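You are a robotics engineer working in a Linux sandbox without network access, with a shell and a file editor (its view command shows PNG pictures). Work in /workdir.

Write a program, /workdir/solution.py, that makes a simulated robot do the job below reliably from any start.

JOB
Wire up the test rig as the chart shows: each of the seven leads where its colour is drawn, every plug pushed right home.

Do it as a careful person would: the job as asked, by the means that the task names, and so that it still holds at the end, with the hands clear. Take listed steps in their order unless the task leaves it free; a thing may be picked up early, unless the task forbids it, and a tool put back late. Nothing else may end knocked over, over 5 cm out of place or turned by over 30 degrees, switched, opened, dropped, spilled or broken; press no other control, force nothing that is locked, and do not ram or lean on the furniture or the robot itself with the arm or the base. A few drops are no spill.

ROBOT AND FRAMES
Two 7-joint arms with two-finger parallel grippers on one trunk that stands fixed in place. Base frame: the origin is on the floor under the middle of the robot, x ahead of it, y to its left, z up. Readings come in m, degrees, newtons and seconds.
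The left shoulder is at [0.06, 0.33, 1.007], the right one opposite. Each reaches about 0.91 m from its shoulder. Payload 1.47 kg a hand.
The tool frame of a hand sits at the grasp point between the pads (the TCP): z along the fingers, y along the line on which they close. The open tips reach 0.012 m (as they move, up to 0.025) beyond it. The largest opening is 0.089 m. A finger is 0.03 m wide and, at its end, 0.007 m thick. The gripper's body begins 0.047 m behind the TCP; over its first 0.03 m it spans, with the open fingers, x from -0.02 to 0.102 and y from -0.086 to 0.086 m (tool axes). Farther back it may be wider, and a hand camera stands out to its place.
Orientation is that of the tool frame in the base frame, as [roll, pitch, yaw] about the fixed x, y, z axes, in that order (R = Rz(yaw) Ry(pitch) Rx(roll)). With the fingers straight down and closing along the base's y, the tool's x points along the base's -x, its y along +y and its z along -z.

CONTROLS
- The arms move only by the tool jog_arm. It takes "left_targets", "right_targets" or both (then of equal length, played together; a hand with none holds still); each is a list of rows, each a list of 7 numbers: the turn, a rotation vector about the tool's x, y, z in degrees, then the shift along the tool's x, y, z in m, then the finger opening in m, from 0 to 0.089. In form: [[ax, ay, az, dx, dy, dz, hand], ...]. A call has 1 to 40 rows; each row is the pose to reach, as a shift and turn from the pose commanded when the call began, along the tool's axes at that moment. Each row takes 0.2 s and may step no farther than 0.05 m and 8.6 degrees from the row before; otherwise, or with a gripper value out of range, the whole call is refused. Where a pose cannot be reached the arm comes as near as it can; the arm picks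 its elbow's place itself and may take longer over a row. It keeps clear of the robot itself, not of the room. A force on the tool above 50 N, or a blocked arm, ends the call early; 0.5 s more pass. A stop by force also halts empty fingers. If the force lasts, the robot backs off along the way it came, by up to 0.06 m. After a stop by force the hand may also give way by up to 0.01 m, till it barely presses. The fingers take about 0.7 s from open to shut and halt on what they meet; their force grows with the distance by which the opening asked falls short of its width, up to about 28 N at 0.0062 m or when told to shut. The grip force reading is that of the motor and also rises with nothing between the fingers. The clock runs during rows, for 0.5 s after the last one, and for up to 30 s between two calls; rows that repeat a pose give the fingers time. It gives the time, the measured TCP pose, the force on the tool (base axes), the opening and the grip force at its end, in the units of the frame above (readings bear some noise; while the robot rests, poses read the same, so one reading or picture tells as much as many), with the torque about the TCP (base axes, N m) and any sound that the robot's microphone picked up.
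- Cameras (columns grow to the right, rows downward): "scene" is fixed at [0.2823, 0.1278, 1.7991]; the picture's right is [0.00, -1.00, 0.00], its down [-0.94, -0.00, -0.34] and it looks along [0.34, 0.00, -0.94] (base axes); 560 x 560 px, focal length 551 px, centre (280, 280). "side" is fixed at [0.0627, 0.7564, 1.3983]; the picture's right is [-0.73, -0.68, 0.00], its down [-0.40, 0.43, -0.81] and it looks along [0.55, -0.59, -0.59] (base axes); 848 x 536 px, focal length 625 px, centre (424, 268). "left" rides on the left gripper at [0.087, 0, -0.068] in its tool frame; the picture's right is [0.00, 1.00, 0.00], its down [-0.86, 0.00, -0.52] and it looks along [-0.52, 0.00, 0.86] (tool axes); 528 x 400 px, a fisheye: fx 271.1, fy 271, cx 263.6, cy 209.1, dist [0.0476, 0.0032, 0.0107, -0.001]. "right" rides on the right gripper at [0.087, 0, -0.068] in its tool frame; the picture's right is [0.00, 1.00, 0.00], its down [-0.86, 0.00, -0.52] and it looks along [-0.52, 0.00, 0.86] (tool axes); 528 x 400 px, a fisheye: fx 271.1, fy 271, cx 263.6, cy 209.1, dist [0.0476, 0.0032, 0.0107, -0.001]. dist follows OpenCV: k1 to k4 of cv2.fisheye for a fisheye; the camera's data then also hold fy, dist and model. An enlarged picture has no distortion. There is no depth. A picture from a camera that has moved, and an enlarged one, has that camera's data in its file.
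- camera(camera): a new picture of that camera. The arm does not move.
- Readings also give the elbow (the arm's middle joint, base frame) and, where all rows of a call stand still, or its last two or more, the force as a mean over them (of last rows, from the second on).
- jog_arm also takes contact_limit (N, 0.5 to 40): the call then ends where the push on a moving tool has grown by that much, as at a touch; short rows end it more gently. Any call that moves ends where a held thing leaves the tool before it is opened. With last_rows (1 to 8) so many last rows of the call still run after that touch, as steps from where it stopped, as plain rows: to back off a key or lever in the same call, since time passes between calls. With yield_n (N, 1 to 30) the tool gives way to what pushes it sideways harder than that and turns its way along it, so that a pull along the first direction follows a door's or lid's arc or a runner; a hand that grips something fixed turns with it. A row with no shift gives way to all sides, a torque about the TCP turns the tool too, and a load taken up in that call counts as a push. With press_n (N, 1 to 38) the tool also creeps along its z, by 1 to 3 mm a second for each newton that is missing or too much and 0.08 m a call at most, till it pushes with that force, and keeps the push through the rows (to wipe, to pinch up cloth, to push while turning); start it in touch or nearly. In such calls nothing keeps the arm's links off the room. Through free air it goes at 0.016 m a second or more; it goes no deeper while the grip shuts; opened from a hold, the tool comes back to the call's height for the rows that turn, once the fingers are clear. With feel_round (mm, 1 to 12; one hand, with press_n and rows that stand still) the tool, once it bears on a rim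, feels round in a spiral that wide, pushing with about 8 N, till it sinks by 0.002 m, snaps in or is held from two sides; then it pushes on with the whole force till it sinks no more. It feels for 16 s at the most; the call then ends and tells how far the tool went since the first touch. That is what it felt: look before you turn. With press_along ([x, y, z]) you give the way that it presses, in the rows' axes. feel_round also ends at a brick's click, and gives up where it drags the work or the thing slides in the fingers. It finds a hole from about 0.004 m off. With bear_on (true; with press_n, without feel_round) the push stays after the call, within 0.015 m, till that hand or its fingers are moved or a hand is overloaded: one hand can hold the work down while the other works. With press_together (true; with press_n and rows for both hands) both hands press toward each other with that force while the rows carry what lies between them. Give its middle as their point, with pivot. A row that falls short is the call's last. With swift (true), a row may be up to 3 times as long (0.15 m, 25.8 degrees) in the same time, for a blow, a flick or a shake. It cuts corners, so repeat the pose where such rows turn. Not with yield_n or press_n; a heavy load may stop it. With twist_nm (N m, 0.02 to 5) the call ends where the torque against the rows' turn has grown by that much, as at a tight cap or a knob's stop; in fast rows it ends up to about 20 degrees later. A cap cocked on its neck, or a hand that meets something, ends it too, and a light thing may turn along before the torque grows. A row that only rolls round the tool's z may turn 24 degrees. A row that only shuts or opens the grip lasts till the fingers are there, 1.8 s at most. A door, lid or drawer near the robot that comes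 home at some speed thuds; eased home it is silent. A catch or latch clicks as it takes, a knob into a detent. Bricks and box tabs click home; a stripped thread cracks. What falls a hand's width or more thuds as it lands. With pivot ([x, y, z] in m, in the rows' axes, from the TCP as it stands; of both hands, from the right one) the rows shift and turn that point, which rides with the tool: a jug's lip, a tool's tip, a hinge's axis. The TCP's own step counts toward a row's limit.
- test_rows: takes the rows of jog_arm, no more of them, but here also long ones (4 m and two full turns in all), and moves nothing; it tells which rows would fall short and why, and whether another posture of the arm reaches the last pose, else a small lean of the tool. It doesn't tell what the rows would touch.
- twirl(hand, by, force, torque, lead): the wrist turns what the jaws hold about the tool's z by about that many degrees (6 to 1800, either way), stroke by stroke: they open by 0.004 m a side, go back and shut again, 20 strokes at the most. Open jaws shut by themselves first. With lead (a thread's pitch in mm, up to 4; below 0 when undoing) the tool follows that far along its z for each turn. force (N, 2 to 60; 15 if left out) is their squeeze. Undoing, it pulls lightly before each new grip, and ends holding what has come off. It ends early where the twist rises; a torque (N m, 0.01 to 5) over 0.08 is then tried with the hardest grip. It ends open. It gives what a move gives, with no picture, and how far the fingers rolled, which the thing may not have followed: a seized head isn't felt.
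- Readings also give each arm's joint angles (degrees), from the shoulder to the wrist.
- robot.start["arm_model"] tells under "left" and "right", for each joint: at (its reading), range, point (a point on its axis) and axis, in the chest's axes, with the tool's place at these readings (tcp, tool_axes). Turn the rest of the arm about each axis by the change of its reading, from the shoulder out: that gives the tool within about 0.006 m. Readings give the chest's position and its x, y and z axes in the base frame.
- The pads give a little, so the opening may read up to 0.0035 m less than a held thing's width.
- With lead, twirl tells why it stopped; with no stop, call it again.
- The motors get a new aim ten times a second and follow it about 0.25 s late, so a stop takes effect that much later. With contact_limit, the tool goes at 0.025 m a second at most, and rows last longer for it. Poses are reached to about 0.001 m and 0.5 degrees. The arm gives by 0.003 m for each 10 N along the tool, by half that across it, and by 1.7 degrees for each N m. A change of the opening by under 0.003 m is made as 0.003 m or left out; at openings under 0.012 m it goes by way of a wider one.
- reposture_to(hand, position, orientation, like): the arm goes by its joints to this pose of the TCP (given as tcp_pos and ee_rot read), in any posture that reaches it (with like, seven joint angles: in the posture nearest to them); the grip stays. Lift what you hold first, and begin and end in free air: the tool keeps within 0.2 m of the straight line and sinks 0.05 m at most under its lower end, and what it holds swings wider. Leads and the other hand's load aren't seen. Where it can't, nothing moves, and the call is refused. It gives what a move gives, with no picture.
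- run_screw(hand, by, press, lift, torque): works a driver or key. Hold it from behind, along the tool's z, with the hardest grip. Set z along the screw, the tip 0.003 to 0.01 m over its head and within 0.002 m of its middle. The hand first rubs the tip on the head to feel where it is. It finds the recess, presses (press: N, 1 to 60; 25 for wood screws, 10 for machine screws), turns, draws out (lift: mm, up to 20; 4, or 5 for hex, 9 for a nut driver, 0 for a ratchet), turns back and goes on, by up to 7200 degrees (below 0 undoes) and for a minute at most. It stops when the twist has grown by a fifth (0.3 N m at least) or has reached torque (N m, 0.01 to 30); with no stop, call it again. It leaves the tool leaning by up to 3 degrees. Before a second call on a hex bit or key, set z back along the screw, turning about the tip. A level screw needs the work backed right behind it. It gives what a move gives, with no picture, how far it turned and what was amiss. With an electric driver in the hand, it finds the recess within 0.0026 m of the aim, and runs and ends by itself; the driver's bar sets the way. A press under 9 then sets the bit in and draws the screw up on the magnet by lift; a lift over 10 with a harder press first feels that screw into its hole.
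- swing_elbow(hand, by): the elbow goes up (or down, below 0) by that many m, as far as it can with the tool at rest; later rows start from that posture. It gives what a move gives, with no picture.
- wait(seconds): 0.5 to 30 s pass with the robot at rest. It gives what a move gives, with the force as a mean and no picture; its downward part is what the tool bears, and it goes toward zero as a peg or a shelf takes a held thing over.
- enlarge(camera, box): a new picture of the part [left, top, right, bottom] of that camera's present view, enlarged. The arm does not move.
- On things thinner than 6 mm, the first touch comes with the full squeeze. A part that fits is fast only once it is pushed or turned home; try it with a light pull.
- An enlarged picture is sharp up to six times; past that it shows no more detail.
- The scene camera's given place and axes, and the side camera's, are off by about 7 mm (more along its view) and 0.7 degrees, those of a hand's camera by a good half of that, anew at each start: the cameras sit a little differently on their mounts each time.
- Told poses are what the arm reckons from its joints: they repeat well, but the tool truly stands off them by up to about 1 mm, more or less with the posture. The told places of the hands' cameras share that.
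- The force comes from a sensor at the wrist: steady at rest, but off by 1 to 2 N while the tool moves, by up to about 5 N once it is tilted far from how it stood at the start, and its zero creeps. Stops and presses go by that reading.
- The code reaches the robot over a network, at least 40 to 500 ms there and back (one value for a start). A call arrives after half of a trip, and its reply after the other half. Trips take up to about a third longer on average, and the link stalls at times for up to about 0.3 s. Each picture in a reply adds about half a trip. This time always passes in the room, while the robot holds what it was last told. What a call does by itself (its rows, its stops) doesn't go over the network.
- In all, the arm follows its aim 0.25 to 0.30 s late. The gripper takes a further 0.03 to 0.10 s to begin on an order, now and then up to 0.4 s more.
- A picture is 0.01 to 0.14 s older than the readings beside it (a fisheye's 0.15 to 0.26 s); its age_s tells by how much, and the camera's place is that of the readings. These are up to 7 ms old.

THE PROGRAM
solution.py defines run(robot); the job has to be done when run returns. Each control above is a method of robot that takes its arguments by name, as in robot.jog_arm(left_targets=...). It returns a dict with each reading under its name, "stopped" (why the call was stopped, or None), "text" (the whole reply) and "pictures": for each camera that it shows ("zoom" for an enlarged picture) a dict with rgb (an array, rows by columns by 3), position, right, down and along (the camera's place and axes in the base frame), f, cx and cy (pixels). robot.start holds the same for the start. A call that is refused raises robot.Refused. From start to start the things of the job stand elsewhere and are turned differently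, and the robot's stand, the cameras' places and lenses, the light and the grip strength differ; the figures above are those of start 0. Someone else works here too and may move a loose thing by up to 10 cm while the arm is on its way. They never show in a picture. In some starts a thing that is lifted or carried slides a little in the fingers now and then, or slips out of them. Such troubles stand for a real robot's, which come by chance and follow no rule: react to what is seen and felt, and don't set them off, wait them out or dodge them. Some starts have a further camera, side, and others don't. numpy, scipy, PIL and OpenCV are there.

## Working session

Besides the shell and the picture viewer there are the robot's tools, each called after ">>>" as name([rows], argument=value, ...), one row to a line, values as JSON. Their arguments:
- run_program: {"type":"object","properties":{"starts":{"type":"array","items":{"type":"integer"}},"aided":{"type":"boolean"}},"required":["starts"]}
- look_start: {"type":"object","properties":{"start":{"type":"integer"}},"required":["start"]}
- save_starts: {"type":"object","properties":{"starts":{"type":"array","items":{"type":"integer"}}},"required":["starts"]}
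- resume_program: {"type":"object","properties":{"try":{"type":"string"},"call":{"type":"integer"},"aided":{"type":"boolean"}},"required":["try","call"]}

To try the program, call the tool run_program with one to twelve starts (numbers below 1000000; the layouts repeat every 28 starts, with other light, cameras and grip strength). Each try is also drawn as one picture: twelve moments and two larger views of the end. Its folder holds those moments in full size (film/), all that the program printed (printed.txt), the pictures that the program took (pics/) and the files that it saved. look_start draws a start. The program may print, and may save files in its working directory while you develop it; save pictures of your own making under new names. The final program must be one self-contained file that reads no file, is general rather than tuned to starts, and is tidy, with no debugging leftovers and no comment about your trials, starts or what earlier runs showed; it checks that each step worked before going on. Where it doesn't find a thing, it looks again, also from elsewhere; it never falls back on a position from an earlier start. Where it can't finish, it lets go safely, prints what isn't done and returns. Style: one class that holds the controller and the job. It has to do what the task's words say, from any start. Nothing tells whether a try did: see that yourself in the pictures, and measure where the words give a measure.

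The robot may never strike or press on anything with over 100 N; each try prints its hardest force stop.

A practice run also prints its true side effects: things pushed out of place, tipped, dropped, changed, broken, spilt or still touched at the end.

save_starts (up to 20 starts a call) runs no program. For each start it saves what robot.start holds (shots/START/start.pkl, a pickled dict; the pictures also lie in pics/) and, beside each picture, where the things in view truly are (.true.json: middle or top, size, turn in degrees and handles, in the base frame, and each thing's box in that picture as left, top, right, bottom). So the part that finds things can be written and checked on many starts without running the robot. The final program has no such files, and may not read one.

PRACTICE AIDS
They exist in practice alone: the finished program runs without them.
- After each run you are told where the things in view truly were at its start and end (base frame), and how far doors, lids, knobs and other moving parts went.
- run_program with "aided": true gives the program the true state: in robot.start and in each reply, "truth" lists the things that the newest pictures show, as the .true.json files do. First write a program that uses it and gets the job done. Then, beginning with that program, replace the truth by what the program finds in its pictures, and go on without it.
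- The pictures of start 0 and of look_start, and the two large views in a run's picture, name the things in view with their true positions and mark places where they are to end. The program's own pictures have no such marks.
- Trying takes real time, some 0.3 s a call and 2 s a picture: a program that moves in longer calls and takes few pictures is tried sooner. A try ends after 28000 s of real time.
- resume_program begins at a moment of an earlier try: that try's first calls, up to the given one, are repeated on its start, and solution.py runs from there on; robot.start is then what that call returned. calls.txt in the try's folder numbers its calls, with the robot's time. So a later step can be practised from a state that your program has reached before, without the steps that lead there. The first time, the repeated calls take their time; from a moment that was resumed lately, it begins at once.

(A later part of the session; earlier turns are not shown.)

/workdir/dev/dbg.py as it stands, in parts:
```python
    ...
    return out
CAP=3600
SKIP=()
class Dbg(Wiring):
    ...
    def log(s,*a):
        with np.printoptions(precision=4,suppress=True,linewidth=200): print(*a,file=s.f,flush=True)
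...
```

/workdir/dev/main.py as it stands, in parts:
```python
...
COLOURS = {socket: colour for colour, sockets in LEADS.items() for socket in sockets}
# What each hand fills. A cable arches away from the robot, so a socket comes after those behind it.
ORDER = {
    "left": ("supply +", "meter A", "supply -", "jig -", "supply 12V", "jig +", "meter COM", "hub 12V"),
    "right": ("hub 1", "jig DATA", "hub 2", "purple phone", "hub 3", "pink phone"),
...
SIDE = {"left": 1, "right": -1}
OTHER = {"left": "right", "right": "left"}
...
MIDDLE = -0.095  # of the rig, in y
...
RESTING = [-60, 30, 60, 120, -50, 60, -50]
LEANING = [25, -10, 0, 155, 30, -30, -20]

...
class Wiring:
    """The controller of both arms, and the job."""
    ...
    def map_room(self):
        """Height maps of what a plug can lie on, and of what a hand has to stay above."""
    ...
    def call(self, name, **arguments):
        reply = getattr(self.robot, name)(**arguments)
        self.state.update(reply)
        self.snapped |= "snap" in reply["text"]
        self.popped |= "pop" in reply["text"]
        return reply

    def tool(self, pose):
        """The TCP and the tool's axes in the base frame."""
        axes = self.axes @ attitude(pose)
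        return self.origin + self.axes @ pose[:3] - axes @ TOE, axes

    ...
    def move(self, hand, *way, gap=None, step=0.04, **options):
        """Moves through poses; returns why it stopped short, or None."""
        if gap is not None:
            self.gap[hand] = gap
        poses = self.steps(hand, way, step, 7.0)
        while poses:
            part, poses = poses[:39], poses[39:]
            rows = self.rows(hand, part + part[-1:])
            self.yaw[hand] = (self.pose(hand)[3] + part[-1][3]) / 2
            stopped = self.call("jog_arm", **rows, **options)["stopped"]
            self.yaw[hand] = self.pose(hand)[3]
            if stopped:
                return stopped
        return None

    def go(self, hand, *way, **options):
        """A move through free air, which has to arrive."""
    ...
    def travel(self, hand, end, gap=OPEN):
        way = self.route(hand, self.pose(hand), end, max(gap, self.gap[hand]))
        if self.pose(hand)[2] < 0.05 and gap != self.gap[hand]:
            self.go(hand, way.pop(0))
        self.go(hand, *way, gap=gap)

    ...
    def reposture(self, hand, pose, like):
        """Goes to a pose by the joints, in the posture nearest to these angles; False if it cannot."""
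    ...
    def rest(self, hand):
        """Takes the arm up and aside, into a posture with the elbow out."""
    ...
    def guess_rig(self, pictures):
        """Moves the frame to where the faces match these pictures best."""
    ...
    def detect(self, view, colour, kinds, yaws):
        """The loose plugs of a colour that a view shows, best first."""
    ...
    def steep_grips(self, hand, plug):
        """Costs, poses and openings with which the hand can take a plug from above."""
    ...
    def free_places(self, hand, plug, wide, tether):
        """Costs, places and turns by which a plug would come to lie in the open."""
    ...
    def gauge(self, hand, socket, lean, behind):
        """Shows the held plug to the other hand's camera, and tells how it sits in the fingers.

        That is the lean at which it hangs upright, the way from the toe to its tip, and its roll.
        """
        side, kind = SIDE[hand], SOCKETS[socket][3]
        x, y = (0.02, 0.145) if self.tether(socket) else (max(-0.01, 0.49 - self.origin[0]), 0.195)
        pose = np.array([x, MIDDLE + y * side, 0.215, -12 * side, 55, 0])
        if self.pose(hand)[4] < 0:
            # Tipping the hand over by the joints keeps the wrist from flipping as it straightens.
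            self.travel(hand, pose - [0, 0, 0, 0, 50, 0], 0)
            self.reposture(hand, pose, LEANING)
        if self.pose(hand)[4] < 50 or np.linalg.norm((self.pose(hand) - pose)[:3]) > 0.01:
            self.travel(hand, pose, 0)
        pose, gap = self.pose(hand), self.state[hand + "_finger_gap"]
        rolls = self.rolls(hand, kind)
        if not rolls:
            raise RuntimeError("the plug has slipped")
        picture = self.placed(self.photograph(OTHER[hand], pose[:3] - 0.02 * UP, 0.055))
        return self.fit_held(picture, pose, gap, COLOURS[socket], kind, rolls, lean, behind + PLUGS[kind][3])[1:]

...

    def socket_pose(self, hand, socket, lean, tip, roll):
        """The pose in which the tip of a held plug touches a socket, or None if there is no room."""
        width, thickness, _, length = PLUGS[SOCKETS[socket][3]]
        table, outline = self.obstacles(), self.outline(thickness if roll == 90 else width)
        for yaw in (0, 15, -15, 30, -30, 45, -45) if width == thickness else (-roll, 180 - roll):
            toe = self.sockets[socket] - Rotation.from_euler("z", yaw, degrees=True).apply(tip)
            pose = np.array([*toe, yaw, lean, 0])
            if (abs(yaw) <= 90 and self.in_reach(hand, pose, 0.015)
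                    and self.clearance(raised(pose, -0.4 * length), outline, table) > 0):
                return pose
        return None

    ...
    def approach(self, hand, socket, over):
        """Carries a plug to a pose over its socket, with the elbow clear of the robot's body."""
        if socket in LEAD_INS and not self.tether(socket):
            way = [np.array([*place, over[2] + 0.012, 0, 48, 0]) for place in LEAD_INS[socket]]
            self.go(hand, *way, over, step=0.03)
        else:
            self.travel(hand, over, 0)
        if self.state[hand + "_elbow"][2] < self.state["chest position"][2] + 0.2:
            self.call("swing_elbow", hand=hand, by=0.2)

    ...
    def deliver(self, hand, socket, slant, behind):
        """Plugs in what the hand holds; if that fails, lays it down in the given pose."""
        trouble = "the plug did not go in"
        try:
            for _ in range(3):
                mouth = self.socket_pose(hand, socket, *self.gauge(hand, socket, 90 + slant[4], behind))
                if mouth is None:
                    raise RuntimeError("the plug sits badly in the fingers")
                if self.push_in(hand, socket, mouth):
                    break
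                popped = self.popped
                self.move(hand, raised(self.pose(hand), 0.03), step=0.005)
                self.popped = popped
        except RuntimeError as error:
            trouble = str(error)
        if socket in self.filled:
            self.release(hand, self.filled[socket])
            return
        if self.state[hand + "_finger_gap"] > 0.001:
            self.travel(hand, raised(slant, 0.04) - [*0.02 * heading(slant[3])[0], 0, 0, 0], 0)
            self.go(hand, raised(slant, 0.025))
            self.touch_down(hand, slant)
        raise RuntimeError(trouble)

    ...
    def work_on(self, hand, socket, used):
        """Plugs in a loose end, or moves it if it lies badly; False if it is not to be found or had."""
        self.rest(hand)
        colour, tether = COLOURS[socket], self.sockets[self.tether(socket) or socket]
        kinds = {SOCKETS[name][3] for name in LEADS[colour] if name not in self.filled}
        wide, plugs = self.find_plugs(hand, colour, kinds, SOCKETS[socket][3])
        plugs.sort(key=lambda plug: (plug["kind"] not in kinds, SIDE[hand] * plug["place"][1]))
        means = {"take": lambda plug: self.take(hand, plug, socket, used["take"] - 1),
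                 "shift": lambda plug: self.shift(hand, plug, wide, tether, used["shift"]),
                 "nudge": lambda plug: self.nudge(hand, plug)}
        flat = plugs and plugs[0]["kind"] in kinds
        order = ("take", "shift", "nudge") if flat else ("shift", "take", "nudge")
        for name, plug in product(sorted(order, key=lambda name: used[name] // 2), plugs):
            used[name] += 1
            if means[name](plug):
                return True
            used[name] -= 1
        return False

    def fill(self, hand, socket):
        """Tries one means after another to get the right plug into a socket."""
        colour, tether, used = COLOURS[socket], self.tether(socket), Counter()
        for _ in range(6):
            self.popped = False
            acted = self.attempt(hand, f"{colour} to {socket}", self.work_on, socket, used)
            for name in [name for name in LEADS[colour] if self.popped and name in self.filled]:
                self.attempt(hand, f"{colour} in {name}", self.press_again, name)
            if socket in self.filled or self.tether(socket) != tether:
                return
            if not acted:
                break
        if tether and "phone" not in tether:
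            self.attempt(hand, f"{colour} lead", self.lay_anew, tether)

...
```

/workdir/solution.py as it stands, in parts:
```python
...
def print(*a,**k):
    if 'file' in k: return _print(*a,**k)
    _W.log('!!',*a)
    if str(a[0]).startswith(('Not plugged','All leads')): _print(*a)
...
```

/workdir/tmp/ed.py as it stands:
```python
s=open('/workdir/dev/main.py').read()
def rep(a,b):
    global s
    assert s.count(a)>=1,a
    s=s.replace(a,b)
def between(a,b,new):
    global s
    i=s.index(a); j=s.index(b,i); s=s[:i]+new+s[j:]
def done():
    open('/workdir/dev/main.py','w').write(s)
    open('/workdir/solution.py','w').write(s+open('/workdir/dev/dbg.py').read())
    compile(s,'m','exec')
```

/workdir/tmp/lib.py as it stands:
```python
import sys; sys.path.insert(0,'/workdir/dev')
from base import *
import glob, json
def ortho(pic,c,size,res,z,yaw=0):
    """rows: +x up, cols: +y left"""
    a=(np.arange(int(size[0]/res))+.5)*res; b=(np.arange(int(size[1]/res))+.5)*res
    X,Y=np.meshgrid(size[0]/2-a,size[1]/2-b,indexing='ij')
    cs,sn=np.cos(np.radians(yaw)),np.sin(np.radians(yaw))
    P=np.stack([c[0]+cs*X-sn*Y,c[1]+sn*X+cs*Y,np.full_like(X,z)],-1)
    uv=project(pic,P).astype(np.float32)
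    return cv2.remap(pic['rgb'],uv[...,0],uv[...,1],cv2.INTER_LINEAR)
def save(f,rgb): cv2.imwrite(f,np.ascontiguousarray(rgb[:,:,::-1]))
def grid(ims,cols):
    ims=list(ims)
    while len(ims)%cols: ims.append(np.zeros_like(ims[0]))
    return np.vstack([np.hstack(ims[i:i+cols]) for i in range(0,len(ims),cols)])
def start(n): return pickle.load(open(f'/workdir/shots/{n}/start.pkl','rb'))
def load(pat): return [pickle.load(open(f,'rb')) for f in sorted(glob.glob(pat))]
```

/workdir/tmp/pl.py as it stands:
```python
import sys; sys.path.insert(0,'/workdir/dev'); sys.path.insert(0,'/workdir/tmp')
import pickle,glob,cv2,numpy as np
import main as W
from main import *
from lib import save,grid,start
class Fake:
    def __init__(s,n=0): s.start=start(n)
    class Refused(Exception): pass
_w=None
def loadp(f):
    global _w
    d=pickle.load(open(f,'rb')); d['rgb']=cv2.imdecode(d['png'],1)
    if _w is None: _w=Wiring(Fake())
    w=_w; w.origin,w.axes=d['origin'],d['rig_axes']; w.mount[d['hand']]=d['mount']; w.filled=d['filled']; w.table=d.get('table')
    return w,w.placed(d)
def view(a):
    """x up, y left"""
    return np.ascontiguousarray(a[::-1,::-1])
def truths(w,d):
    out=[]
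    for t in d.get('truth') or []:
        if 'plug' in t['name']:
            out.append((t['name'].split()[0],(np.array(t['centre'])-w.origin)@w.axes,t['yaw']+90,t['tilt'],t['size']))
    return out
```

```bash
cd /workdir && grep -h " gauge<\| reposture<gauge" runs/038_start*/log.txt | grep -A1 "| -\?12 [45]\.[0-9] " | grep -v "^--" | sed 's/.* t=[0-9]* \([a-z]*\)<.* \([lr]\) \[\([^ ]* [^ ]*\) .*q=/\1 \2 \3 /' | paste - - | shuf -n 14 --random-source=dev/main.py; echo; grep -h "approach<" runs/038_start*/log.txt | sed 's/.* t=[0-9]* \([a-z]*\)<.* \([lr]\) \[\([^ ]* [^ ]*\) .*q=/\2 \3 /' | awk '{q5=$8+0; if (q5>90 || q5<-90 || $11+0<1.2) print}' | head; grep -c "REFUSED" runs/038_start*/log.txt; grep -h REFUSED runs/038_start*/log.txt | cut -c1-150 | sort | uniq -c
```

```text
gauge l -10.0 100.9 [-14, -5, 37, 119, 3, 60, 10, 1.3]	gauge l -10.1 100.1 [-18, -22, 52, 163, 17, -21, 10, 1.29]
gauge l -8.9 100.6 [-19, -5, 42, 119, 3, 60, 10, 1.3]	gauge l -9.9 99.5 [-14, -20, 50, 163, 24, -20, 3, 1.29]
gauge l 24.6 100.1 [-12, -15, 16, 130, 6, 60, -10, 1.3]	reposture l 23.0 99.9 [35, -33, -23, 174, 28, -22, -34, 1.28]
gauge l 19.2 50.0 [-21, -17, 31, 129, 10, 60, -8, 1.3]	reposture l 19.8 50.5 [33, -27, -7, 172, 36, -25, -27, 1.29]
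gauge r 19.9 -240.3 [-2, -2, 21, 131, -121, 7, 127, 1.3]	gauge r -10.1 -290.6 [-6, 3, 26, 111, -2, 61, 10, 1.3]
gauge r -10.3 -290.1 [-21, -10, 49, 156, 21, -23, -3, 1.3]	gauge r 19.6 -239.3 [10, 12, 16, 100, -5, 64, 15, 1.28]
gauge r 20.4 -240.0 [-34, -2, 53, 130, -122, 6, 128, 1.3]	gauge r -10.0 -290.2 [-24, 4, 45, 112, -4, 60, 11, 1.3]
gauge l 19.6 49.4 [-3, 6, 33, 108, -6, 62, 20, 1.29]	gauge l 20.6 50.4 [-47, -29, 72, 152, -26, -18, 53, 1.27]
gauge r -10.3 -289.4 [-38, -16, 59, 157, -2, -23, 18, 1.3]	gauge r 20.5 -240.2 [6, 13, 19, 99, -6, 64, 15, 1.28]
reposture r 19.6 -240.3 [30, -14, -7, 163, 23, -26, -16, 1.3]	gauge r -9.7 -289.6 [-1, -11, 9, 126, 3, 60, -5, 1.3]
gauge l 20.2 50.4 [-39, -7, 55, 154, -1, -24, 8, 1.3]	gauge l 19.6 50.4 [13, 7, 3, 106, -1, 62, 4, 1.29]
gauge r 19.9 -240.5 [-6, -2, 26, 131, -121, 7, 127, 1.3]	
gauge l -10.5 100.0 [-17, -6, 40, 119, 3, 60, 11, 1.3]	gauge l -9.5 99.9 [-17, -21, 52, 163, 20, -21, 7, 1.29]
gauge l 20.3 49.5 [0, -14, 12, 129, 4, 60, -2, 1.3]	reposture l 19.6 49.9 [33, -27, -7, 172, 35, -24, -26, 1.29]

l 106.6 -76.2 [-79, -61, 112, 120, -5, -7, 74, 1.13]
l 107.2 -75.8 [-121, -30, 161, 110, -100, 30, 135, 1.24] left hand out of reach, approached as far as the arm can: row 1
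l 107.6 10.1 [-80, -67, 118, 131, 35, -30, 43, 1.1]
l 107.8 10.1 [-122, -43, 168, 121, 54, -58, -9, 1.19] left hand out of reach, approached as far as the arm can: row 1
l 4.7 42.6 [-58, -71, 107, 153, 6, -28, 78, 1.09]
l 106.6 -25.3 [-82, -53, 121, 125, 39, -14, 25, 1.16]
l 5.1 -1.4 [-70, -50, 128, 139, 60, -28, 16, 1.17]
l 106.4 -113.6 [-79, -65, 112, 113, -11, -3, 82, 1.11]
l 106.6 -114.3 [-118, -34, 161, 104, -95, 33, 132, 1.22] left hand out of reach, approached as far as the arm can: row 1
l 112.1 -24.0 [-82, -53, 120, 124, 37, -14, 26, 1.16]
runs/038_start15/log.txt:12
runs/038_start20/log.txt:6
runs/038_start22/log.txt:7
runs/038_start25/log.txt:10
      1   REFUSED jog_arm ['deliver', 'take'] row 1 steps farther than a row can; nothing moved
     34   REFUSED reposture_to ['reposture', 'gauge'] it found no way there; nothing moved
```

```bash
cd /workdir && grep -B5 -A3 "row 1 steps" runs/038_start15/log.txt | cut -c1-220 | head -9; grep -h "stopped" runs/038_start*/log.txt | grep -v "changed by as much" | sed 's/ q=\[[^]]*\]//' | cut -c1-210; grep -n "reposture_to\|jog_arm" runs/038_start15/calls.txt | sed -n '1p'; grep -c . runs/038_start15/calls.txt
```

```text
  556 t=973 fingers<push_in l [111.8 -24.6 103.4 | -0 60.0 0] F=[-0.9, 0.3, 0.7] gap=12.0 q=[-110, -32, 142, 114, -111, 20, 148, 1.23]
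  564 t=982 ease_off<ease_off l [110.7 -24.0 103.0 | 0 61.8 -1] F=[-1.5, 1.3, 1.6] gap=12.0 q=[-108, -32, 142, 115, -112, 23, 152, 1.23] stopped in row 2 (left hand): the force on the tool changed by as much as was asked
  PUSH supply 12V L64 FAIL (-1.0,-0.5)0.4:5 1.1:7 2.5:9 2.9:11 3.3:13 3.6:15 5.3:17 (-1.9,0.1)5.4:21 | 6.1:5 6.1:7 6.0:12 6.2:14 6.8:16 (-0.3,-0.2)6.8:19 (-0.5,-0.1)6.7:21 | miss [ 0.  -0.2]
  565 t=984 deliver<take l [110.8 -24.1 132.4 | 0 61.8 -1] F=[-0.6, 2.3, 0.0] gap=12.0 q=[-107, -28, 139, 116, -108, 22, 146, 1.25]
  566 t=988 deliver<take l [50.0 109.0 222.7 | -100 15.9 -0] F=[-0.4, 1.4, 0.8] gap=12.0 q=[-166, -57, 168, 29, -154, -95, 90, 1.12] left hand out of reach, approached as far as the arm can: row 20 (row 20: joint 3, 6 at
  REFUSED jog_arm ['deliver', 'take'] row 1 steps farther than a row can; nothing moved
!! grey to supply 12V: row 1 steps farther than a row can; nothing moved
  567 t=990 fingers<let_go l [50.0 108.7 222.8 | -100 15.9 -0] F=[-0.6, 1.4, 1.0] gap=19.9 q=[-166, -57, 168, 29, -154, -95, 90, 1.12]
  568 t=991 let_go<fill l [50.1 108.8 224.0 | -100 15.9 -0] F=[-0.4, 1.4, 0.9] gap=19.9 q=[-166, -57, 168, 28, -154, -96, 90, 1.12] left hand out of reach, approached as far as the arm can: row 1 (row 1: joint 3, 6 at it
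  351 t=618 nudge<_m l [-28.1 100.8 10.4 | 78 0.3 0] F=[-0.8, 1.1, 4.6] gap=0.0 stopped in row 4 (left hand): the force on the tool passed its limit at 50 N (the readings are from after the stop); the commanded
  714 t=1234 nudge<_m l [-53.5 182.7 10.7 | -24 -0.1 0] F=[-0.2, 1.1, 0.9] gap=0.0 stopped in row 7 (left hand): the force on the tool passed its limit at 50 N (the readings are from after the stop); the comman
  728 t=1259 nudge<_m l [-59.6 184.6 10.4 | -24 -0.3 0] F=[-1.0, 1.0, 2.5] gap=0.0 stopped in row 11 (left hand): the force on the tool passed its limit at 50 N (the readings are from after the stop); the comma
  421 t=736 lay_anew<lay_anew l [111.4 -22.6 114.6 | 0 60.9 -0] F=[-3.9, 0.2, 5.2] gap=3.1 stopped in row 4 (left hand): the force on the tool passed its limit at 50 N (the readings are from after the stop); th
  423 t=744 gauge<deliver l [-9.1 100.3 219.3 | -12 55.1 0] F=[0.3, -0.6, -0.8] gap=0.0 stopped in row 6 (left hand): the held thing left the tool; the commanded pose is now the measured one
!! grey lead: the left hand did not arrive (stopped in row 6 (left hand): the held thing left the tool; the commanded pose is now the measured one)
    stopped = self.move(hand, *part, **options)
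    stopped = self.call("jog_arm", **rows, **options)["stopped"]
2:2 3.8 s jog_arm
992
```

```bash
cd /workdir && cat > tmp/exp_rp.py <<'EOF'

def run(robot):
    w=Wiring(robot); f=open('log.txt','w')
    P=lambda *a: print(*a,file=f,flush=True)
    for hand in SIDE: w.rest(hand)
    w.guess_rig([dict(w.lens[h],hand=h) for h in SIDE]); P('origin',np.round(w.origin,3))
    def q(h): return [round(x) for x in w.state[h+'_joint angles']]+[np.round(w.state[h+'_elbow'],2).tolist()]
    for hand,side in SIDE.items():
        w.travel(OTHER[hand], np.array([0, MIDDLE - 0.155 * side, 0.25, 90 * side, 65, 0]))
        for x,y in ((0.02,0.145),(max(-0.01, 0.49 - w.origin[0]), 0.195)):
            pose=np.array([x,MIDDLE+y*side,0.215,-12*side,55,0])
            for lean in (5,25):
                w.rest(hand)
                w.travel(hand,np.array([-0.03,MIDDLE+0.28*side,0.06,-20*side,-30,0]),0)
                w.travel(hand,pose-[0,0,0,0,55-lean,0],0); q0=q(hand); J=q0[:7]
                res=[]
                for name,like in (('L',LEANING),('own',[*J[:3],155,20,-25,0]),('mid',[0,0,25,152,25,-25,-10]),('none',None)):
                    place,axes=w.tool(pose); kw=dict(like=like) if like else {}
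                    try:
                        t=w.state['clock']; w.call('reposture_to',hand=hand,position=place.tolist(),orientation=Rotation.from_matrix(axes).as_euler('xyz',degrees=True).tolist(),**kw)
                        res.append(f"{name} ok {q(hand)} {w.state['clock']-t:.1f}s"); w.yaw[hand]=pose[3]; break
                    except robot.Refused as e: res.append(name+' no')
                P(hand[0],y,lean,q0,*res)
        for h in SIDE: w.rest(h)
EOF
cat dev/main.py tmp/exp_rp.py > solution.py
```

```text
(no output)
```

>>> run_program(starts=[20,15,25])

```text
start 20: the program ran to its end; ended at 136 s after 60 calls; force stops 0; side effects: none; picture: runs/039_start20/film.png
truly, at the start (base frame, m): black lead middle [0.494, 0.28, 0.753]; black plug middle [0.374, 0.317, 0.756], turned -108.0 degrees; black plug middle [0.363, 0.285, 0.756], turned -108.0 degrees; red lead middle [0.496, 0.43, 0.757]; red plug middle [0.377, 0.393, 0.756], turned -71.0 degrees; red plug middle [0.388, 0.361, 0.756], turned -71.0 degrees; yellow lead middle [0.563, 0.367, 0.753]; yellow plug middle [0.462, 0.449, 0.756], turned -121.0 degrees; yellow plug middle [0.444, 0.42, 0.756], turned -121.0 degrees; grey lead middle [0.652, 0.492, 0.753]; grey plug middle [0.532, 0.531, 0.756], turned -100.0 degrees; grey plug middle [0.526, 0.498, 0.756], turned -100.0 degrees; white lead middle [0.514, -0.113, 0.752]; white plug middle [0.39, -0.092, 0.754], turned -92.0 degrees; white plug middle [0.389, -0.126, 0.754], turned -92.0 degrees; blue lead middle [0.589, -0.277, 0.752]
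truly, at the end (base frame, m): black lead middle [0.494, 0.28, 0.753]; black plug middle [0.374, 0.317, 0.756], turned -108.0 degrees; black plug middle [0.363, 0.285, 0.756], turned -108.0 degrees; red lead middle [0.496, 0.43, 0.757]; red plug middle [0.377, 0.393, 0.756], turned -71.0 degrees; red plug middle [0.388, 0.361, 0.756], turned -71.0 degrees; yellow lead middle [0.563, 0.367, 0.753]; yellow plug middle [0.462, 0.449, 0.756], turned -121.0 degrees; yellow plug middle [0.444, 0.42, 0.756], turned -121.0 degrees; grey lead middle [0.652, 0.492, 0.753]; grey plug middle [0.532, 0.531, 0.756], turned -100.0 degrees; grey plug middle [0.526, 0.498, 0.756], turned -100.0 degrees; white lead middle [0.514, -0.113, 0.752]; white plug middle [0.39, -0.092, 0.754], turned -92.0 degrees; white plug middle [0.389, -0.126, 0.754], turned -92.0 degrees; blue lead middle [0.589, -0.277, 0.752]

start 15: the program ran to its end; ended at 131 s after 62 calls; force stops 0; side effects: none; picture: runs/039_start15/film.png
truly, at the start (base frame, m): black lead middle [0.669, 0.13, 0.757]; black plug middle [0.552, 0.172, 0.756], turned -111.0 degrees; black plug middle [0.539, 0.14, 0.756], turned -111.0 degrees; red lead middle [0.606, 0.183, 0.753]; red plug middle [0.488, 0.235, 0.756], turned -106.0 degrees; red plug middle [0.478, 0.203, 0.756], turned -106.0 degrees; yellow lead middle [0.552, 0.286, 0.753]; yellow plug middle [0.425, 0.308, 0.756], turned -92.0 degrees; yellow plug middle [0.424, 0.274, 0.756], turned -92.0 degrees; grey lead middle [0.567, 0.363, 0.753]; grey plug middle [0.444, 0.395, 0.756], turned -97.0 degrees; grey plug middle [0.44, 0.361, 0.756], turned -97.0 degrees; white lead middle [0.645, -0.289, 0.752]; white plug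 middle [0.526, -0.249, 0.754], turned -100.0 degrees; white plug middle [0.519, -0.283, 0.754], turned -100.0 degrees; blue lead middle [0.537, -0.378, 0.752]
truly, at the end (base frame, m): black lead middle [0.669, 0.13, 0.757]; black plug middle [0.552, 0.172, 0.756], turned -111.0 degrees; black plug middle [0.539, 0.14, 0.756], turned -111.0 degrees; red lead middle [0.606, 0.183, 0.753]; red plug middle [0.488, 0.235, 0.756], turned -106.0 degrees; red plug middle [0.478, 0.203, 0.756], turned -106.0 degrees; yellow lead middle [0.552, 0.286, 0.753]; yellow plug middle [0.425, 0.308, 0.756], turned -92.0 degrees; yellow plug middle [0.424, 0.274, 0.756], turned -92.0 degrees; grey lead middle [0.567, 0.363, 0.753]; grey plug middle [0.444, 0.395, 0.756], turned -97.0 degrees; grey plug middle [0.44, 0.361, 0.756], turned -97.0 degrees; white lead middle [0.645, -0.289, 0.752]; white plug middle [0.526, -0.249, 0.754], turned -100.0 degrees; white plug middle [0.519, -0.283, 0.754], turned -100.0 degrees; blue lead middle [0.537, -0.378, 0.752]

start 25: the program ran to its end; ended at 140 s after 60 calls; force stops 0; side effects: none; picture: runs/039_start25/film.png
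truly, at the start (base frame, m): black lead middle [0.646, 0.258, 0.753]; black plug middle [0.517, 0.257, 0.756], turned -82.0 degrees; black plug middle [0.522, 0.223, 0.756], turned -82.0 degrees; red lead middle [0.714, 0.375, 0.754]; red plug middle [0.591, 0.333, 0.756], turned -64.0 degrees; red plug middle [0.607, 0.302, 0.756], turned -64.0 degrees; yellow lead middle [0.595, 0.26, 0.759]; yellow plug middle [0.496, 0.34, 0.756], turned -122.0 degrees; yellow plug middle [0.478, 0.311, 0.756], turned -122.0 degrees; grey lead middle [0.676, 0.433, 0.753]; grey plug middle [0.563, 0.49, 0.756], turned -109.0 degrees; grey plug middle [0.553, 0.458, 0.756], turned -109.0 degrees; white lead middle [0.64, -0.188, 0.752]; white plug middle [0.524, -0.141, 0.754], turned -104.0 degrees; white plug middle [0.515, -0.174, 0.754], turned -104.0 degrees; blue lead middle [0.681, -0.293, 0.752]
truly, at the end (base frame, m): black lead middle [0.646, 0.258, 0.753]; black plug middle [0.517, 0.257, 0.756], turned -82.0 degrees; black plug middle [0.522, 0.223, 0.756], turned -82.0 degrees; red lead middle [0.714, 0.375, 0.754]; red plug middle [0.591, 0.333, 0.756], turned -64.0 degrees; red plug middle [0.607, 0.302, 0.756], turned -64.0 degrees; yellow lead middle [0.595, 0.26, 0.759]; yellow plug middle [0.496, 0.34, 0.756], turned -122.0 degrees; yellow plug middle [0.478, 0.311, 0.756], turned -122.0 degrees; grey lead middle [0.676, 0.433, 0.753]; grey plug middle [0.563, 0.49, 0.756], turned -109.0 degrees; grey plug middle [0.553, 0.458, 0.756], turned -109.0 degrees; white lead middle [0.64, -0.188, 0.752]; white plug middle [0.524, -0.141, 0.754], turned -104.0 degrees; white plug middle [0.515, -0.174, 0.754], turned -104.0 degrees; blue lead middle [0.681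, -0.293, 0.752]
```

```bash
cd /workdir; cat runs/039_start*/log.txt | sed 's/, /,/g'
```

```text
origin [0.514 0.031 0.75 ]
l 0.145 5 [-10,6,40,109,-6,62,21,[0.14,0.31,1.29]] L ok [53,1,-3,144,67,-32,-40,[0.1,0.29,1.3]] 2.7s
l 0.145 25 [-14,-10,43,131,-2,32,19,[0.06,0.29,1.3]] L ok [34,1,15,144,68,-33,-40,[0.1,0.29,1.3]] 2.3s
l 0.195 5 [-14,-6,38,119,3,60,10,[0.08,0.3,1.3]] L ok [22,-11,24,158,58,-28,-30,[0.04,0.31,1.3]] 2.6s
l 0.195 25 [-13,-22,39,141,14,32,4,[-0.0,0.28,1.29]] L ok [22,-11,24,158,56,-29,-28,[0.05,0.31,1.3]] 2.0s
r 0.145 5 [-18,-5,31,119,3,60,0,[0.09,-0.31,1.3]] L ok [32,-15,-8,164,26,-26,-18,[0.04,-0.35,1.3]] 2.5s
r 0.145 25 [-17,-20,31,141,18,32,-10,[0.01,-0.29,1.3]] L ok [32,-14,-8,164,25,-26,-18,[0.04,-0.35,1.3]] 2.0s
r 0.195 5 [-19,-13,26,127,7,60,-9,[0.05,-0.3,1.3]] L ok [32,-26,-18,172,18,-23,-22,[-0.0,-0.39,1.29]] 2.5s
r 0.195 25 [-18,-28,25,147,24,35,-21,[-0.02,-0.28,1.29]] L ok [32,-26,-18,172,20,-23,-22,[-0.0,-0.39,1.29]] 1.9s
origin [0.463 0.181 0.75 ]
l 0.145 5 [-22,-18,32,130,11,60,-7,[0.03,0.29,1.3]] L ok [33,-27,-6,173,37,-24,-28,[-0.01,0.38,1.29]] 2.7s
l 0.145 25 [-16,-32,28,150,26,36,-18,[-0.05,0.27,1.28]] L ok [33,-28,-6,173,37,-24,-28,[-0.01,0.38,1.29]] 2.2s
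l 0.195 5 [-25,-17,29,130,10,61,-14,[0.03,0.29,1.3]] L ok [36,-33,-23,174,28,-22,-34,[-0.02,0.42,1.28]] 2.6s
l 0.195 25 [-19,-31,24,150,26,36,-25,[-0.04,0.27,1.28]] L ok [34,-33,-21,174,28,-21,-33,[-0.03,0.41,1.28]] 2.3s
r 0.145 5 [-15,-2,49,116,0,60,21,[0.09,-0.3,1.3]] L ok [27,-1,33,146,78,-38,-43,[0.08,-0.29,1.3]] 2.9s
r 0.145 25 [-17,-21,52,137,11,34,16,[-0.0,-0.27,1.29]] L ok [51,-1,9,146,79,-38,-43,[0.08,-0.29,1.3]] 2.5s
r 0.195 5 [-20,-7,46,120,4,60,13,[0.07,-0.3,1.3]] L ok [26,-9,26,155,67,-31,-35,[0.05,-0.31,1.3]] 2.8s
r 0.195 25 [-16,-25,45,141,18,33,4,[-0.01,-0.27,1.29]] L ok [26,-9,26,155,67,-32,-35,[0.05,-0.31,1.3]] 2.2s
origin [0.565 0.133 0.75 ]
l 0.145 5 [-11,8,28,106,-4,62,7,[0.15,0.32,1.29]] L ok [27,-4,-4,153,21,-26,-13,[0.09,0.32,1.3]] 2.9s
l 0.145 25 [-13,-7,29,130,3,31,2,[0.08,0.31,1.3]] L ok [26,-4,-3,153,22,-26,-14,[0.09,0.32,1.3]] 2.1s
l 0.195 5 [-16,-2,27,116,1,60,-2,[0.1,0.32,1.3]] L ok [33,-12,-19,162,10,-25,-11,[0.06,0.35,1.3]] 2.7s
l 0.195 25 [-18,-16,28,138,16,32,-12,[0.03,0.29,1.3]] L ok [32,-12,-18,162,9,-25,-10,[0.06,0.35,1.3]] 2.1s
r 0.145 5 [-5,13,32,100,-9,64,17,[0.17,-0.31,1.28]] L ok [40,4,0,142,54,-28,-34,[0.12,-0.28,1.3]] 2.8s
r 0.145 25 [-8,-1,33,125,-10,32,20,[0.1,-0.31,1.3]] L ok [40,4,0,142,53,-28,-33,[0.11,-0.29,1.3]] 2.2s
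r 0.195 5 [-11,3,32,112,-2,61,9,[0.12,-0.31,1.3]] L ok [26,-6,7,154,39,-27,-23,[0.08,-0.31,1.3]] 2.7s
r 0.195 25 [-13,-12,32,135,5,30,5,[0.05,-0.3,1.3]] L ok [25,-6,8,155,38,-27,-22,[0.08,-0.32,1.3]] 2.1s
```

```bash
cd /workdir && for s in 20 25 22 15; do python - $s <<'EOF'
import sys,re
out=[];job=''
for l in open(f'runs/038_start{sys.argv[1]}/log.txt'):
    if l.startswith('=='): job=re.match(r'== \w+ (.*) call',l).group(1).replace(' ','')[:8]
    if 'REFUSED reposture' in l: out.append(job+':no')
    if ' reposture<gauge' in l: out.append(job+':OK')
print(sys.argv[1],*out)
EOF
done; grep -h -A1 -B1 "REFUSED reposture" runs/038_start20/log.txt | cut -c1-150 | head -8; grep -h -B1 " reposture<gauge" runs/038_start20/log.txt | cut -c1-150 | head -8
```

```text
20 supply+:OK meterA:OK supply-:OK jig-:OK supply12:OK jig+:OK meterCOM:OK hub12V:OK hub1:no jigDATA:no hub2:no purpleph:no hub3:no pinkphon:no
25 supply+:OK meterA:no supply-:OK jig-:no supply12:OK jig+:OK meterCOM:no hub12V:no hub1:no jigDATA:no hub2:no purpleph:no hub3:no pinkphon:no
22 supply+:no meterA:no supply-:no jig-:no supply12:no jig+:no meterCOM:no hub1:OK jigDATA:OK hub2:OK purpleph:OK hub3:OK pinkphon:OK
15 supply+:no meterA:no supply-:no jig-:no supply12:no jig+:no meterCOM:no supply12:no supply12:no supply12:no supply12:no
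  353 t=659 gauge<deliver r [23.9 -290.6 215.3 | 12 4.8 0] F=[0.6, -0.9, 0.0] gap=17.0 q=[-26, -8, 52, 120, 6, 60, 11, 1.3]
  REFUSED reposture_to ['reposture', 'gauge'] it found no way there; nothing moved
  354 t=662 gauge<deliver r [23.6 -290.1 214.2 | 12 54.9 -0] F=[1.0, -0.7, 0.5] gap=17.0 q=[-18, -25, 61, 162, 29, -18, 6, 1.28]
--
  382 t=716 gauge<deliver r [21.4 -239.8 214.7 | 12 4.8 -0] F=[0.3, -0.9, 0.6] gap=13.3 q=[-37, 0, 71, 114, -3, 61, 23, 1.3]
  REFUSED reposture_to ['reposture', 'gauge'] it found no way there; nothing moved
  383 t=719 gauge<deliver r [20.1 -241.0 214.5 | 12 54.9 0] F=[0.6, -1.1, 0.8] gap=13.3 q=[-27, -30, 74, 157, 28, -14, 15, 1.27]
--
  54 t=87 gauge<deliver l [23.3 99.7 215.1 | -12 4.8 -0] F=[0.1, -0.4, -0.2] gap=12.1 q=[-39, -20, 40, 129, 16, 62, -19, 1.3]
  55 t=90 reposture<gauge l [22.8 99.9 214.5 | -12 54.8 0] F=[0.8, -0.5, -0.8] gap=12.1 q=[34, -33, -22, 174, 27, -21, -33, 1.28]
--
  88 t=148 gauge<deliver l [19.2 50.0 215.0 | -12 5.2 -0] F=[0.4, -0.1, -0.1] gap=12.1 q=[-21, -17, 31, 129, 10, 60, -8, 1.3]
  89 t=151 reposture<gauge l [19.8 50.5 215.2 | -12 55.0 0] F=[1.0, -0.6, -0.2] gap=12.1 q=[33, -27, -7, 172, 36, -25, -27, 1.29]
--
  120 t=205 gauge<deliver l [23.3 100.3 216.3 | -12 5.4 0] F=[0.4, 0.2, 0.0] gap=12.1 q=[-36, -20, 38, 130, 15, 61, -18, 1.3]
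  121 t=207 reposture<gauge l [23.4 99.5 214.6 | -12 55.1 0] F=[1.0, -0.4, -0.5] gap=12.1 q=[35, -32, -23, 174, 26, -22, -33, 1.28]
```

```bash
cd /workdir && grep -n -B1 -m1 "REFUSED reposture" runs/038_start15/log.txt | cut -c1-120; sed -n 52,58p runs/038_start15/calls.txt; ls runs/038_start15/state* | head -2; cat > tmp/exp_rp.py <<'EOF'

import pickle
def run(robot):
    w=Wiring.__new__(Wiring); w.robot=robot; w.state=dict(robot.start); w.snapped=w.popped=False
    w.__dict__.update(pickle.load(open('/workdir/runs/038_start15/state_0044.pkl','rb'))); w.map_room()
    f=open('log.txt','w'); P=lambda *a: print(*a,file=f,flush=True)
    def q(h): return [round(x) for x in w.state[h+'_joint angles']]
    hand,side='left',1; w.gap[hand]=0; w.yaw[hand]=-12
    for x,y in ((-0.01,0.195),(0.02,0.145),(0.07,0.145)):
      pose=np.array([x,MIDDLE+y*side,0.215,-12*side,55,0])
      for lean,dz in ((5,0),(25,0),(25,0.04)):
        w.travel(hand,pose-[0,0,-dz,0,55-lean,0],0); J=q(hand); res=[]
        for name,like in (('L',LEANING),('own',[*J[:3],155,20,-25,0]),('mid',[0,0,25,152,25,-25,-10]),('none',None)):
            place,axes=w.tool(pose); kw=dict(like=like) if like else {}
            try:
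                w.call('reposture_to',hand=hand,position=place.tolist(),orientation=Rotation.from_matrix(axes).as_euler('xyz',degrees=True).tolist(),**kw)
                res.append(f"{name} ok {q(hand)}"); break
            except robot.Refused as e: res.append(name+' no')
        P(x,y,lean,dz,J,*res,w.state['left_finger_gap'])
EOF
cat dev/main.py tmp/exp_rp.py > solution.py
```

```text
44-  56 t=79 gauge<deliver l [-9.0 100.0 215.2 | -12 4.7 -0] F=[-0.2, 0.1, -0.1] gap=12.0 q=[-15, -5, 39, 118, 3, 61, 10
45:  REFUSED reposture_to ['reposture', 'gauge'] it found no way there; nothing moved
52 69.8 s test_rows
53 72.2 s jog_arm
54 75.3 s jog_arm
55 76.5 s jog_arm
56 79.0 s jog_arm
57 81.6 s jog_arm
58 81.8 s enlarge
runs/038_start15/state_0044.pkl
runs/038_start15/state_0073.pkl
```

>>> resume_program(try="038_start15", call=56)

```text
start 15: the program ran to its end; ended at 115 s after 29 calls; force stops 0; side effects: tr red lead b is still touched; picture: runs/040_start15/film.png
truly, at the start (base frame, m): black lead middle [0.669, 0.13, 0.757]; black plug middle [0.552, 0.172, 0.756], turned -111.0 degrees; black plug middle [0.539, 0.14, 0.756], turned -111.0 degrees; red lead middle [0.606, 0.183, 0.753]; red plug middle [0.488, 0.235, 0.756], turned -106.0 degrees; red plug middle [0.478, 0.203, 0.756], turned -106.0 degrees; yellow lead middle [0.552, 0.286, 0.753]; yellow plug middle [0.425, 0.308, 0.756], turned -92.0 degrees; yellow plug middle [0.424, 0.274, 0.756], turned -92.0 degrees; grey lead middle [0.567, 0.363, 0.753]; grey plug middle [0.444, 0.395, 0.756], turned -97.0 degrees; grey plug middle [0.44, 0.361, 0.756], turned -97.0 degrees; white lead middle [0.645, -0.289, 0.752]; white plug middle [0.526, -0.249, 0.754],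 turned -100.0 degrees; white plug middle [0.519, -0.283, 0.754], turned -100.0 degrees; blue lead middle [0.537, -0.378, 0.752]
truly, at the end (base frame, m): black lead middle [0.668, 0.127, 0.757]; black plug middle [0.552, 0.171, 0.756], turned -119.0 degrees; black plug middle [0.539, 0.14, 0.756], turned -111.0 degrees; red lead middle [0.616, 0.109, 0.868]; red plug middle [0.505, 0.208, 0.757], turned 143.0 degrees; red plug middle [0.58, 0.084, 0.946], turned -102.0 degrees; yellow lead middle [0.552, 0.286, 0.753]; yellow plug middle [0.425, 0.308, 0.756], turned -92.0 degrees; yellow plug middle [0.424, 0.274, 0.756], turned -92.0 degrees; grey lead middle [0.567, 0.363, 0.753]; grey plug middle [0.444, 0.395, 0.756], turned -97.0 degrees; grey plug middle [0.44, 0.361, 0.756], turned -97.0 degrees; white lead middle [0.645, -0.289, 0.752]; white plug middle [0.526, -0.249, 0.754], turned -100.0 degrees; white plug middle [0.519, -0.283, 0.754], turned -100.0 degrees; blue lead middle [0.537, -0.378, 0.752]
```

```bash
cd /workdir && cat runs/040_start15/log.txt | sed 's/, /,/g'
```

```text
-0.01 0.195 5 0 [-15,-5,39,119,2,60,10] L no own ok [-11,-18,49,162,31,-22,-4] 0.012
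-0.01 0.195 25 0 [-22,-24,46,140,20,34,-1] L no own ok [-16,-21,50,163,20,-21,7] 0.012
-0.01 0.195 25 0.04 [-13,-24,36,136,13,39,4] L no own ok [-13,-20,50,162,27,-21,0] 0.012
0.02 0.145 5 0 [-32,12,65,108,-14,63,26] L no own ok [-42,-18,83,151,38,-20,-4] 0.012
0.02 0.145 25 0 [-47,-24,73,130,27,36,-2] L no own ok [-42,-20,80,153,26,-19,6] 0.012
0.02 0.145 25 0.04 [-35,-20,61,126,16,40,6] L no own ok [-42,-22,78,153,17,-18,14] 0.012
0.07 0.145 5 0 [-27,26,65,96,-28,69,32] L no own no mid no none no 0.012
0.07 0.145 25 0 [-48,6,76,121,-22,35,31] L no own ok [-68,-18,100,145,19,-19,8] 0.012
0.07 0.145 25 0.04 [-62,-14,84,117,13,40,5] L no own ok [-67,-17,99,145,17,-19,9] 0.012
```

```bash
cd /workdir && cat > tmp/s1.py <<'EOF'
import sys
from pl import *
def setup(run,k,colour,kinds):
    fw=glob.glob(f'runs/{run}/p{k-1:03d}_*.pkl')[0]; f=glob.glob(f'runs/{run}/p{k:03d}_*.pkl')[0]
    st=pickle.load(open(sorted(glob.glob(f'runs/{run}/state_*.pkl'))[0],'rb'))
    d0=pickle.load(open(fw,'rb')); d0['rgb']=cv2.imdecode(d0['png'],1)
    d=pickle.load(open(f,'rb')); d['rgb']=cv2.imdecode(d['png'],1)
    w,_=loadp(f); w.joints=st['joints']; w.filled={n:None for n in w.filled}; h=d['hand']
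    wide=w.view(d0,np.array([0.02,MIDDLE+SIDE[h]*0.32,0]),0.24,0.001)
    v=w.view(d,d['about'],0.08,0.0005); plugs=w.detect(v,colour,kinds,range(0,360,4))
    return w,h,wide,plugs[0]
if __name__=='__main__':
  for run,k,c,kd,t in (('038_start15',44,'grey',['barrel'],'supply 12V'),('038_start15',46,'grey',['barrel'],'supply 12V'),('038_start15',48,'grey',['barrel'],'supply 12V')):
    w,h,wide,plug=setup(run,k,c,kd); g=w.steep_grips(h,plug); fp=w.free_places(h,plug,wide,w.sockets[t])
    print(run,k,plug['place'],plug['yaw'],len(g),len(fp),[(round(x[0],1),np.round(x[1],3),x[2]) for x in g[:2]])
EOF
python tmp/s1.py; grep -h ">> nudge" runs/03[78]_start*/log.txt | awk '{print $3,$4,$5,$6,$7,$8,$9}' | grep -v edge | tr -d '[]' | awk '{printf "%s(%s,%s,%s) ", substr($1,1,3),$2,$3,$NF}' | sed 's/\.,/,/g'
```

```text
038_start15 44 [-0.031   0.0795  0.    ] 348 0 30 []
038_start15 46 [-0.0505  0.083   0.    ] 344 0 30 []
038_start15 48 [-0.056  0.083  0.   ] 348 0 30 []
ban(-10,80,352) ban(17,156,320) C(-55,-300,348) C(-7,-267,0) C(-27,-330,4) C(-29,-336,4) C(-89,-300,348) C(-87,-299,344) A(-67,-266,0) A(-73,-268,356) ban(-37,84,348) ban(-6,149,324) bar(19,148,316) bar(9,159,316) A(-87,-479,64) A(-88,-483,64) ban(-60,82,352) A(-28,-272,352) A(-17,-317,60) A(-74,-360,36) ban(-73,199,308) ban(-84,234,316) ban(21,83,348) ban(22,84,348) bar(41,7,64) A(54,-351,328) A(-60,-298,20) A(-72,-301,16) A(-27,-352,16) A(-36,-355,12) ban(8,81,352) A(-18,-334,64) ban(-37,82,352) A(43,-272,192) ban(-36,80,344) ban(-34,82,340) ban(-34,82,340) ban(-32,83,340) bar(3,79,332) bar(-9,80,344) bar(-26,79,344) bar(-31,80,348) bar(-50,83,344) bar(-56,83,348) bar(-60,186,336) bar(-62,186,336) bar(-30,140,60) bar(-48,114,48) A(-71,-273,356) bar(41,26,52) A(19,-260,24) A(19,-268,24) ban(-35,78,356) 
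```

```bash
cd /workdir && cat > tmp/fe.py <<'EOF'
import sys,re
from pl import *
# fe.py glob first second : where the free end lies before, at the gauge, and after the first end went in
first,second=sys.argv[2:4]; c=COLOURS[first]
for d in sorted(glob.glob(sys.argv[1])):
    rec={}
    for f in sorted(glob.glob(d+'/p*.pkl')):
        p=pickle.load(open(f,'rb')); tag=f.split('_',3)[-1][:-4] if False else re.search(r'p\d+_(.*).pkl',f).group(1)
        if p['job'] in ((c,first),(c,second)):
            P=[np.round(((np.array(t['centre'])-p['origin'])@p['rig_axes'])*1e3).astype(int) for t in p['truth'] or [] if t['name']==c+' plug']
            P=[tuple(x[:2].tolist()) for x in P if x[2]<25]
            key='g' if tag=='gauge' and p['job'][1]==first else 'a' if p['job'][1]==first else 'b'
            if P and key not in rec: rec[key]=P
    print(d[5:],*[f"{k}:{v}" for k,v in rec.items()])
EOF
python tmp/fe.py 'runs/03[78]_start*' 'supply -' 'jig -'; python tmp/fe.py 'runs/038_start*' 'hub 1' 'jig DATA'
```

```text
037_start13 a:[(-11, 118), (-21, 86)] g:[(-24, 78)] b:[(-18, 82)]
037_start14 a:[(31, 133), (33, 99)] g:[(28, 82)] b:[(33, 82)]
037_start15 a:[(34, 137), (22, 106)] g:[(16, 96)] b:[(18, 95)]
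037_start16 a:[(-69, 122), (-72, 89)] g:[(-74, 80)] b:[(-44, 87)]
037_start17 a:[(-71, 125), (-85, 94)] g:[(-87, 85)] b:[(-66, 83)]
037_start19 a:[(-102, 139), (-106, 105)] g:[(-103, 150)] b:[(-63, 134)]
037_start20 a:[(-93, 135), (-104, 103)] g:[(-89, 145)] b:[(15, 82)]
037_start21 a:[(-90, 130), (-94, 95)] g:[(-115, 143)] b:[(-67, 126)]
037_start22 a:[(-38, 118), (-38, 89)] g:[(-41, 89)] b:[(-22, 94)]
037_start23 a:[(2, 123), (-1, 90)] g:[(-5, 78)] b:[(-1, 81)]
037_start24 a:[(-38, 124), (-49, 92)] g:[(-50, 83)] b:[(-44, 83)]
037_start25 a:[(-51, 121), (-46, 88)] g:[(-47, 76)] b:[(-41, 79)]
038_start15 a:[(33, 136), (22, 107)] g:[(16, 97)] b:[(17, 96)]
038_start20 a:[(-93, 135), (-104, 103)] g:[(-69, 141)] b:[(-59, 140)]
038_start22 a:[(-50, 110), (-45, 91)] g:[(-47, 91)] b:[(-31, 95)]
038_start25 a:[(-51, 122), (-46, 88)] g:[(-45, 76)] b:[(-44, 78)]
038_start15
038_start20 a:[(-77, -274), (-78, -308)] g:[(-78, -313)] b:[(-83, -305)]
038_start22 a:[(-111, -274), (-94, -310)] g:[(-99, -319)] b:[(-99, -321)]
038_start25 a:[(-42, -276), (-51, -309)] g:[(-55, -307)] b:[(-60, -305)]
```

```bash
cd /workdir && cat > tmp/fe2.py <<'EOF'
import sys,re
from pl import *
c=sys.argv[2]; jobs=sys.argv[3:]
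for d in sorted(glob.glob(sys.argv[1])):
    rec={}
    for f in sorted(glob.glob(d+'/p*.pkl')):
        p=pickle.load(open(f,'rb')); tag=re.search(r'p\d+_(.*).pkl',f).group(1)
        if p['job'][1] in jobs and tag!='gauge':
            P=[np.round(((np.array(t['centre'])-p['origin'])@p['rig_axes'])*1e3).astype(int) for t in p['truth'] or [] if t['name']==c+' plug']
            P=[tuple(x[:2].tolist()) for x in P if x[2]<25]
            if P and p['job'][1] not in rec: rec[p['job'][1]]=P
    print(d[5:].replace('start',''),*[f"{k[-4:]}:{str(v).replace(' ','')}" for k,v in rec.items()])
EOF
python tmp/fe2.py 'runs/03[78]_start*' grey 'supply 12V' 'jig +' 'meter COM' 'hub 12V'
```

```text
037_13  12V:[(-65,353),(-71,319)] ig +:[(-10,206)]  COM:[(-10,206)]  12V:[(-10,207)]
037_14  12V:[(73,367),(56,338)] ig +:[(71,284)]  COM:[(46,289)]  12V:[(70,150)]
037_15  12V:[(-73,361),(-77,327)] ig +:[(24,234)]  COM:[(25,234)]  12V:[(25,234)]
037_16  12V:[(-87,364),(-101,333)] ig +:[(-9,269)]  COM:[(-4,249)]  12V:[(32,91)]
037_17  12V:[(-46,352),(-56,319)] ig +:[(49,222)]  COM:[(48,286)]  12V:[(59,273)]
037_19  12V:[(59,350),(52,317)] ig +:[(66,275)]  COM:[(51,255)]  12V:[(51,255)]
037_20  12V:[(65,349),(59,316)] ig +:[(89,199)]  COM:[(37,153)]  12V:[(40,2)]
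037_21  12V:[(-29,354),(-28,320)] ig +:[(50,172)]  COM:[(50,172)]  12V:[(50,172)]
037_22  12V:[(-80,365),(-70,333)] ig +:[(2,207)]  COM:[(1,206)]  12V:[(4,206)]
037_23  12V:[(24,346),(25,312)] ig +:[(45,234)]  COM:[(40,222)]  12V:[(40,222)]
037_24  12V:[(21,365),(3,336)] ig +:[(72,192)]  COM:[(74,192)]  12V:[(74,192)]
037_25  12V:[(-6,356),(-16,323)] ig +:[(36,220)]  COM:[(43,219)]  12V:[(45,220)]
038_15  12V:[(-73,362),(-77,328)] ig +:[(36,236)]  COM:[(-4,161)]  12V:[(-1,79)]
038_20  12V:[(65,349),(59,316)] ig +:[(90,217)]  COM:[(92,216)]  12V:[(92,216)]
038_22  12V:[(-80,365),(-70,333)] ig +:[(3,226)]
038_25  12V:[(-6,355),(-16,323)] ig +:[(60,162)]  COM:[(61,163)]  12V:[(61,163)]
```

```bash
cd /workdir && python - <<'EOF'
import sys; sys.path.insert(0,'tmp')
import ed
from ed import rep,between,done
rep('''# What each hand fills. A cable arches away from the robot, so a socket comes after those behind it.''',
'''# What each hand fills: lead by lead, and the far sockets first, as cables arch away from the robot.''')
rep('''"supply 12V", "jig +", "meter COM", "hub 12V"),''','''"supply 12V", "hub 12V", "jig +", "meter COM"),''')
rep('''            if stopped:
                return stopped
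        return None
''','''            if stopped or np.linalg.norm((self.pose(hand) - part[-1])[:3]) > 0.01:
                return stopped or "out of reach"
        return None
''')
rep('''            if stopped:
                break
            if np.linalg.norm(miss[:3]) < 0.003 and np.linalg.norm(miss[3:]) < 2.5:
                return
        raise RuntimeError(f"the {hand} hand did not arrive ({stopped or 'out of reach'})")''',
'''            if stopped:
                break
            if np.linalg.norm(miss[:3]) < 0.003 and np.linalg.norm(miss[3:]) < 2.5:
                return
        raise RuntimeError(f"the {hand} hand did not arrive ({stopped or 'out of reach'})")''')
rep('''            if stopped or np.linalg.norm((self.pose(hand) - part[-1])[:3]) > 0.01:
                return stopped or "out of reach"
''','''            if stopped or poses and np.linalg.norm((self.pose(hand) - part[-1])[:3]) > 0.005:
                return stopped or "out of reach"
''')
rep('''            self.reposture(hand, pose, LEANING)
''','''            if not self.reposture(hand, pose, LEANING):
                self.reposture(hand, pose, [*self.state[hand + "_joint angles"][:3], *LEANING[3:]])
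''')
rep("LEANING = [25, -10, 0, 155, 30, -30, -20]","LEANING = [25, -10, 0, 155, 25, -25, -10]")
rep('''        if self.state[hand + "_elbow"][2] < self.state["chest position"][2] + 0.2:''',
'''        if over[0] < 0.05 and self.state[hand + "_elbow"][2] < self.state["chest position"][2] + 0.2:''')
rep('''    def socket_pose(self, hand, socket, lean, tip, roll):''','''    def socket_pose(self, hand, socket, lean, tip, roll, tries=0):''')
rep('''        for yaw in (0, 15, -15, 30, -30, 45, -45) if width == thickness else (-roll, 180 - roll):''',
'''        for yaw in (*np.roll((0, 15, -15), tries), 30, -30) if width == thickness else (-roll, 180 - roll):''')
rep('''            for _ in range(3):
                mouth = self.socket_pose(hand, socket, *self.gauge(hand, socket, 90 + slant[4], behind))''',
'''            for tries in range(3):
                mouth = self.socket_pose(hand, socket, *self.gauge(hand, socket, 90 + slant[4], behind), tries)''')
rep('''        for name, plug in product(sorted(order, key=lambda name: used[name] // 2), plugs):
''','''        # An end that lies close to the rig is dealt with before the other end drags it even closer.
        for name, plug in sorted(product(order, plugs), key=lambda choice: (
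                used[choice[0]] // 2, abs(choice[1]["place"][1] - MIDDLE) > 0.205)):
''')
rep('''        for _ in range(6):
            self.popped = False''','''        for _ in range(9):
            self.popped = False''')
d=open('dev/dbg.py').read().replace("CAP=3600","CAP=2900"); open('dev/dbg.py','w').write(d)
done()
EOF
```

```text
(no output)
```

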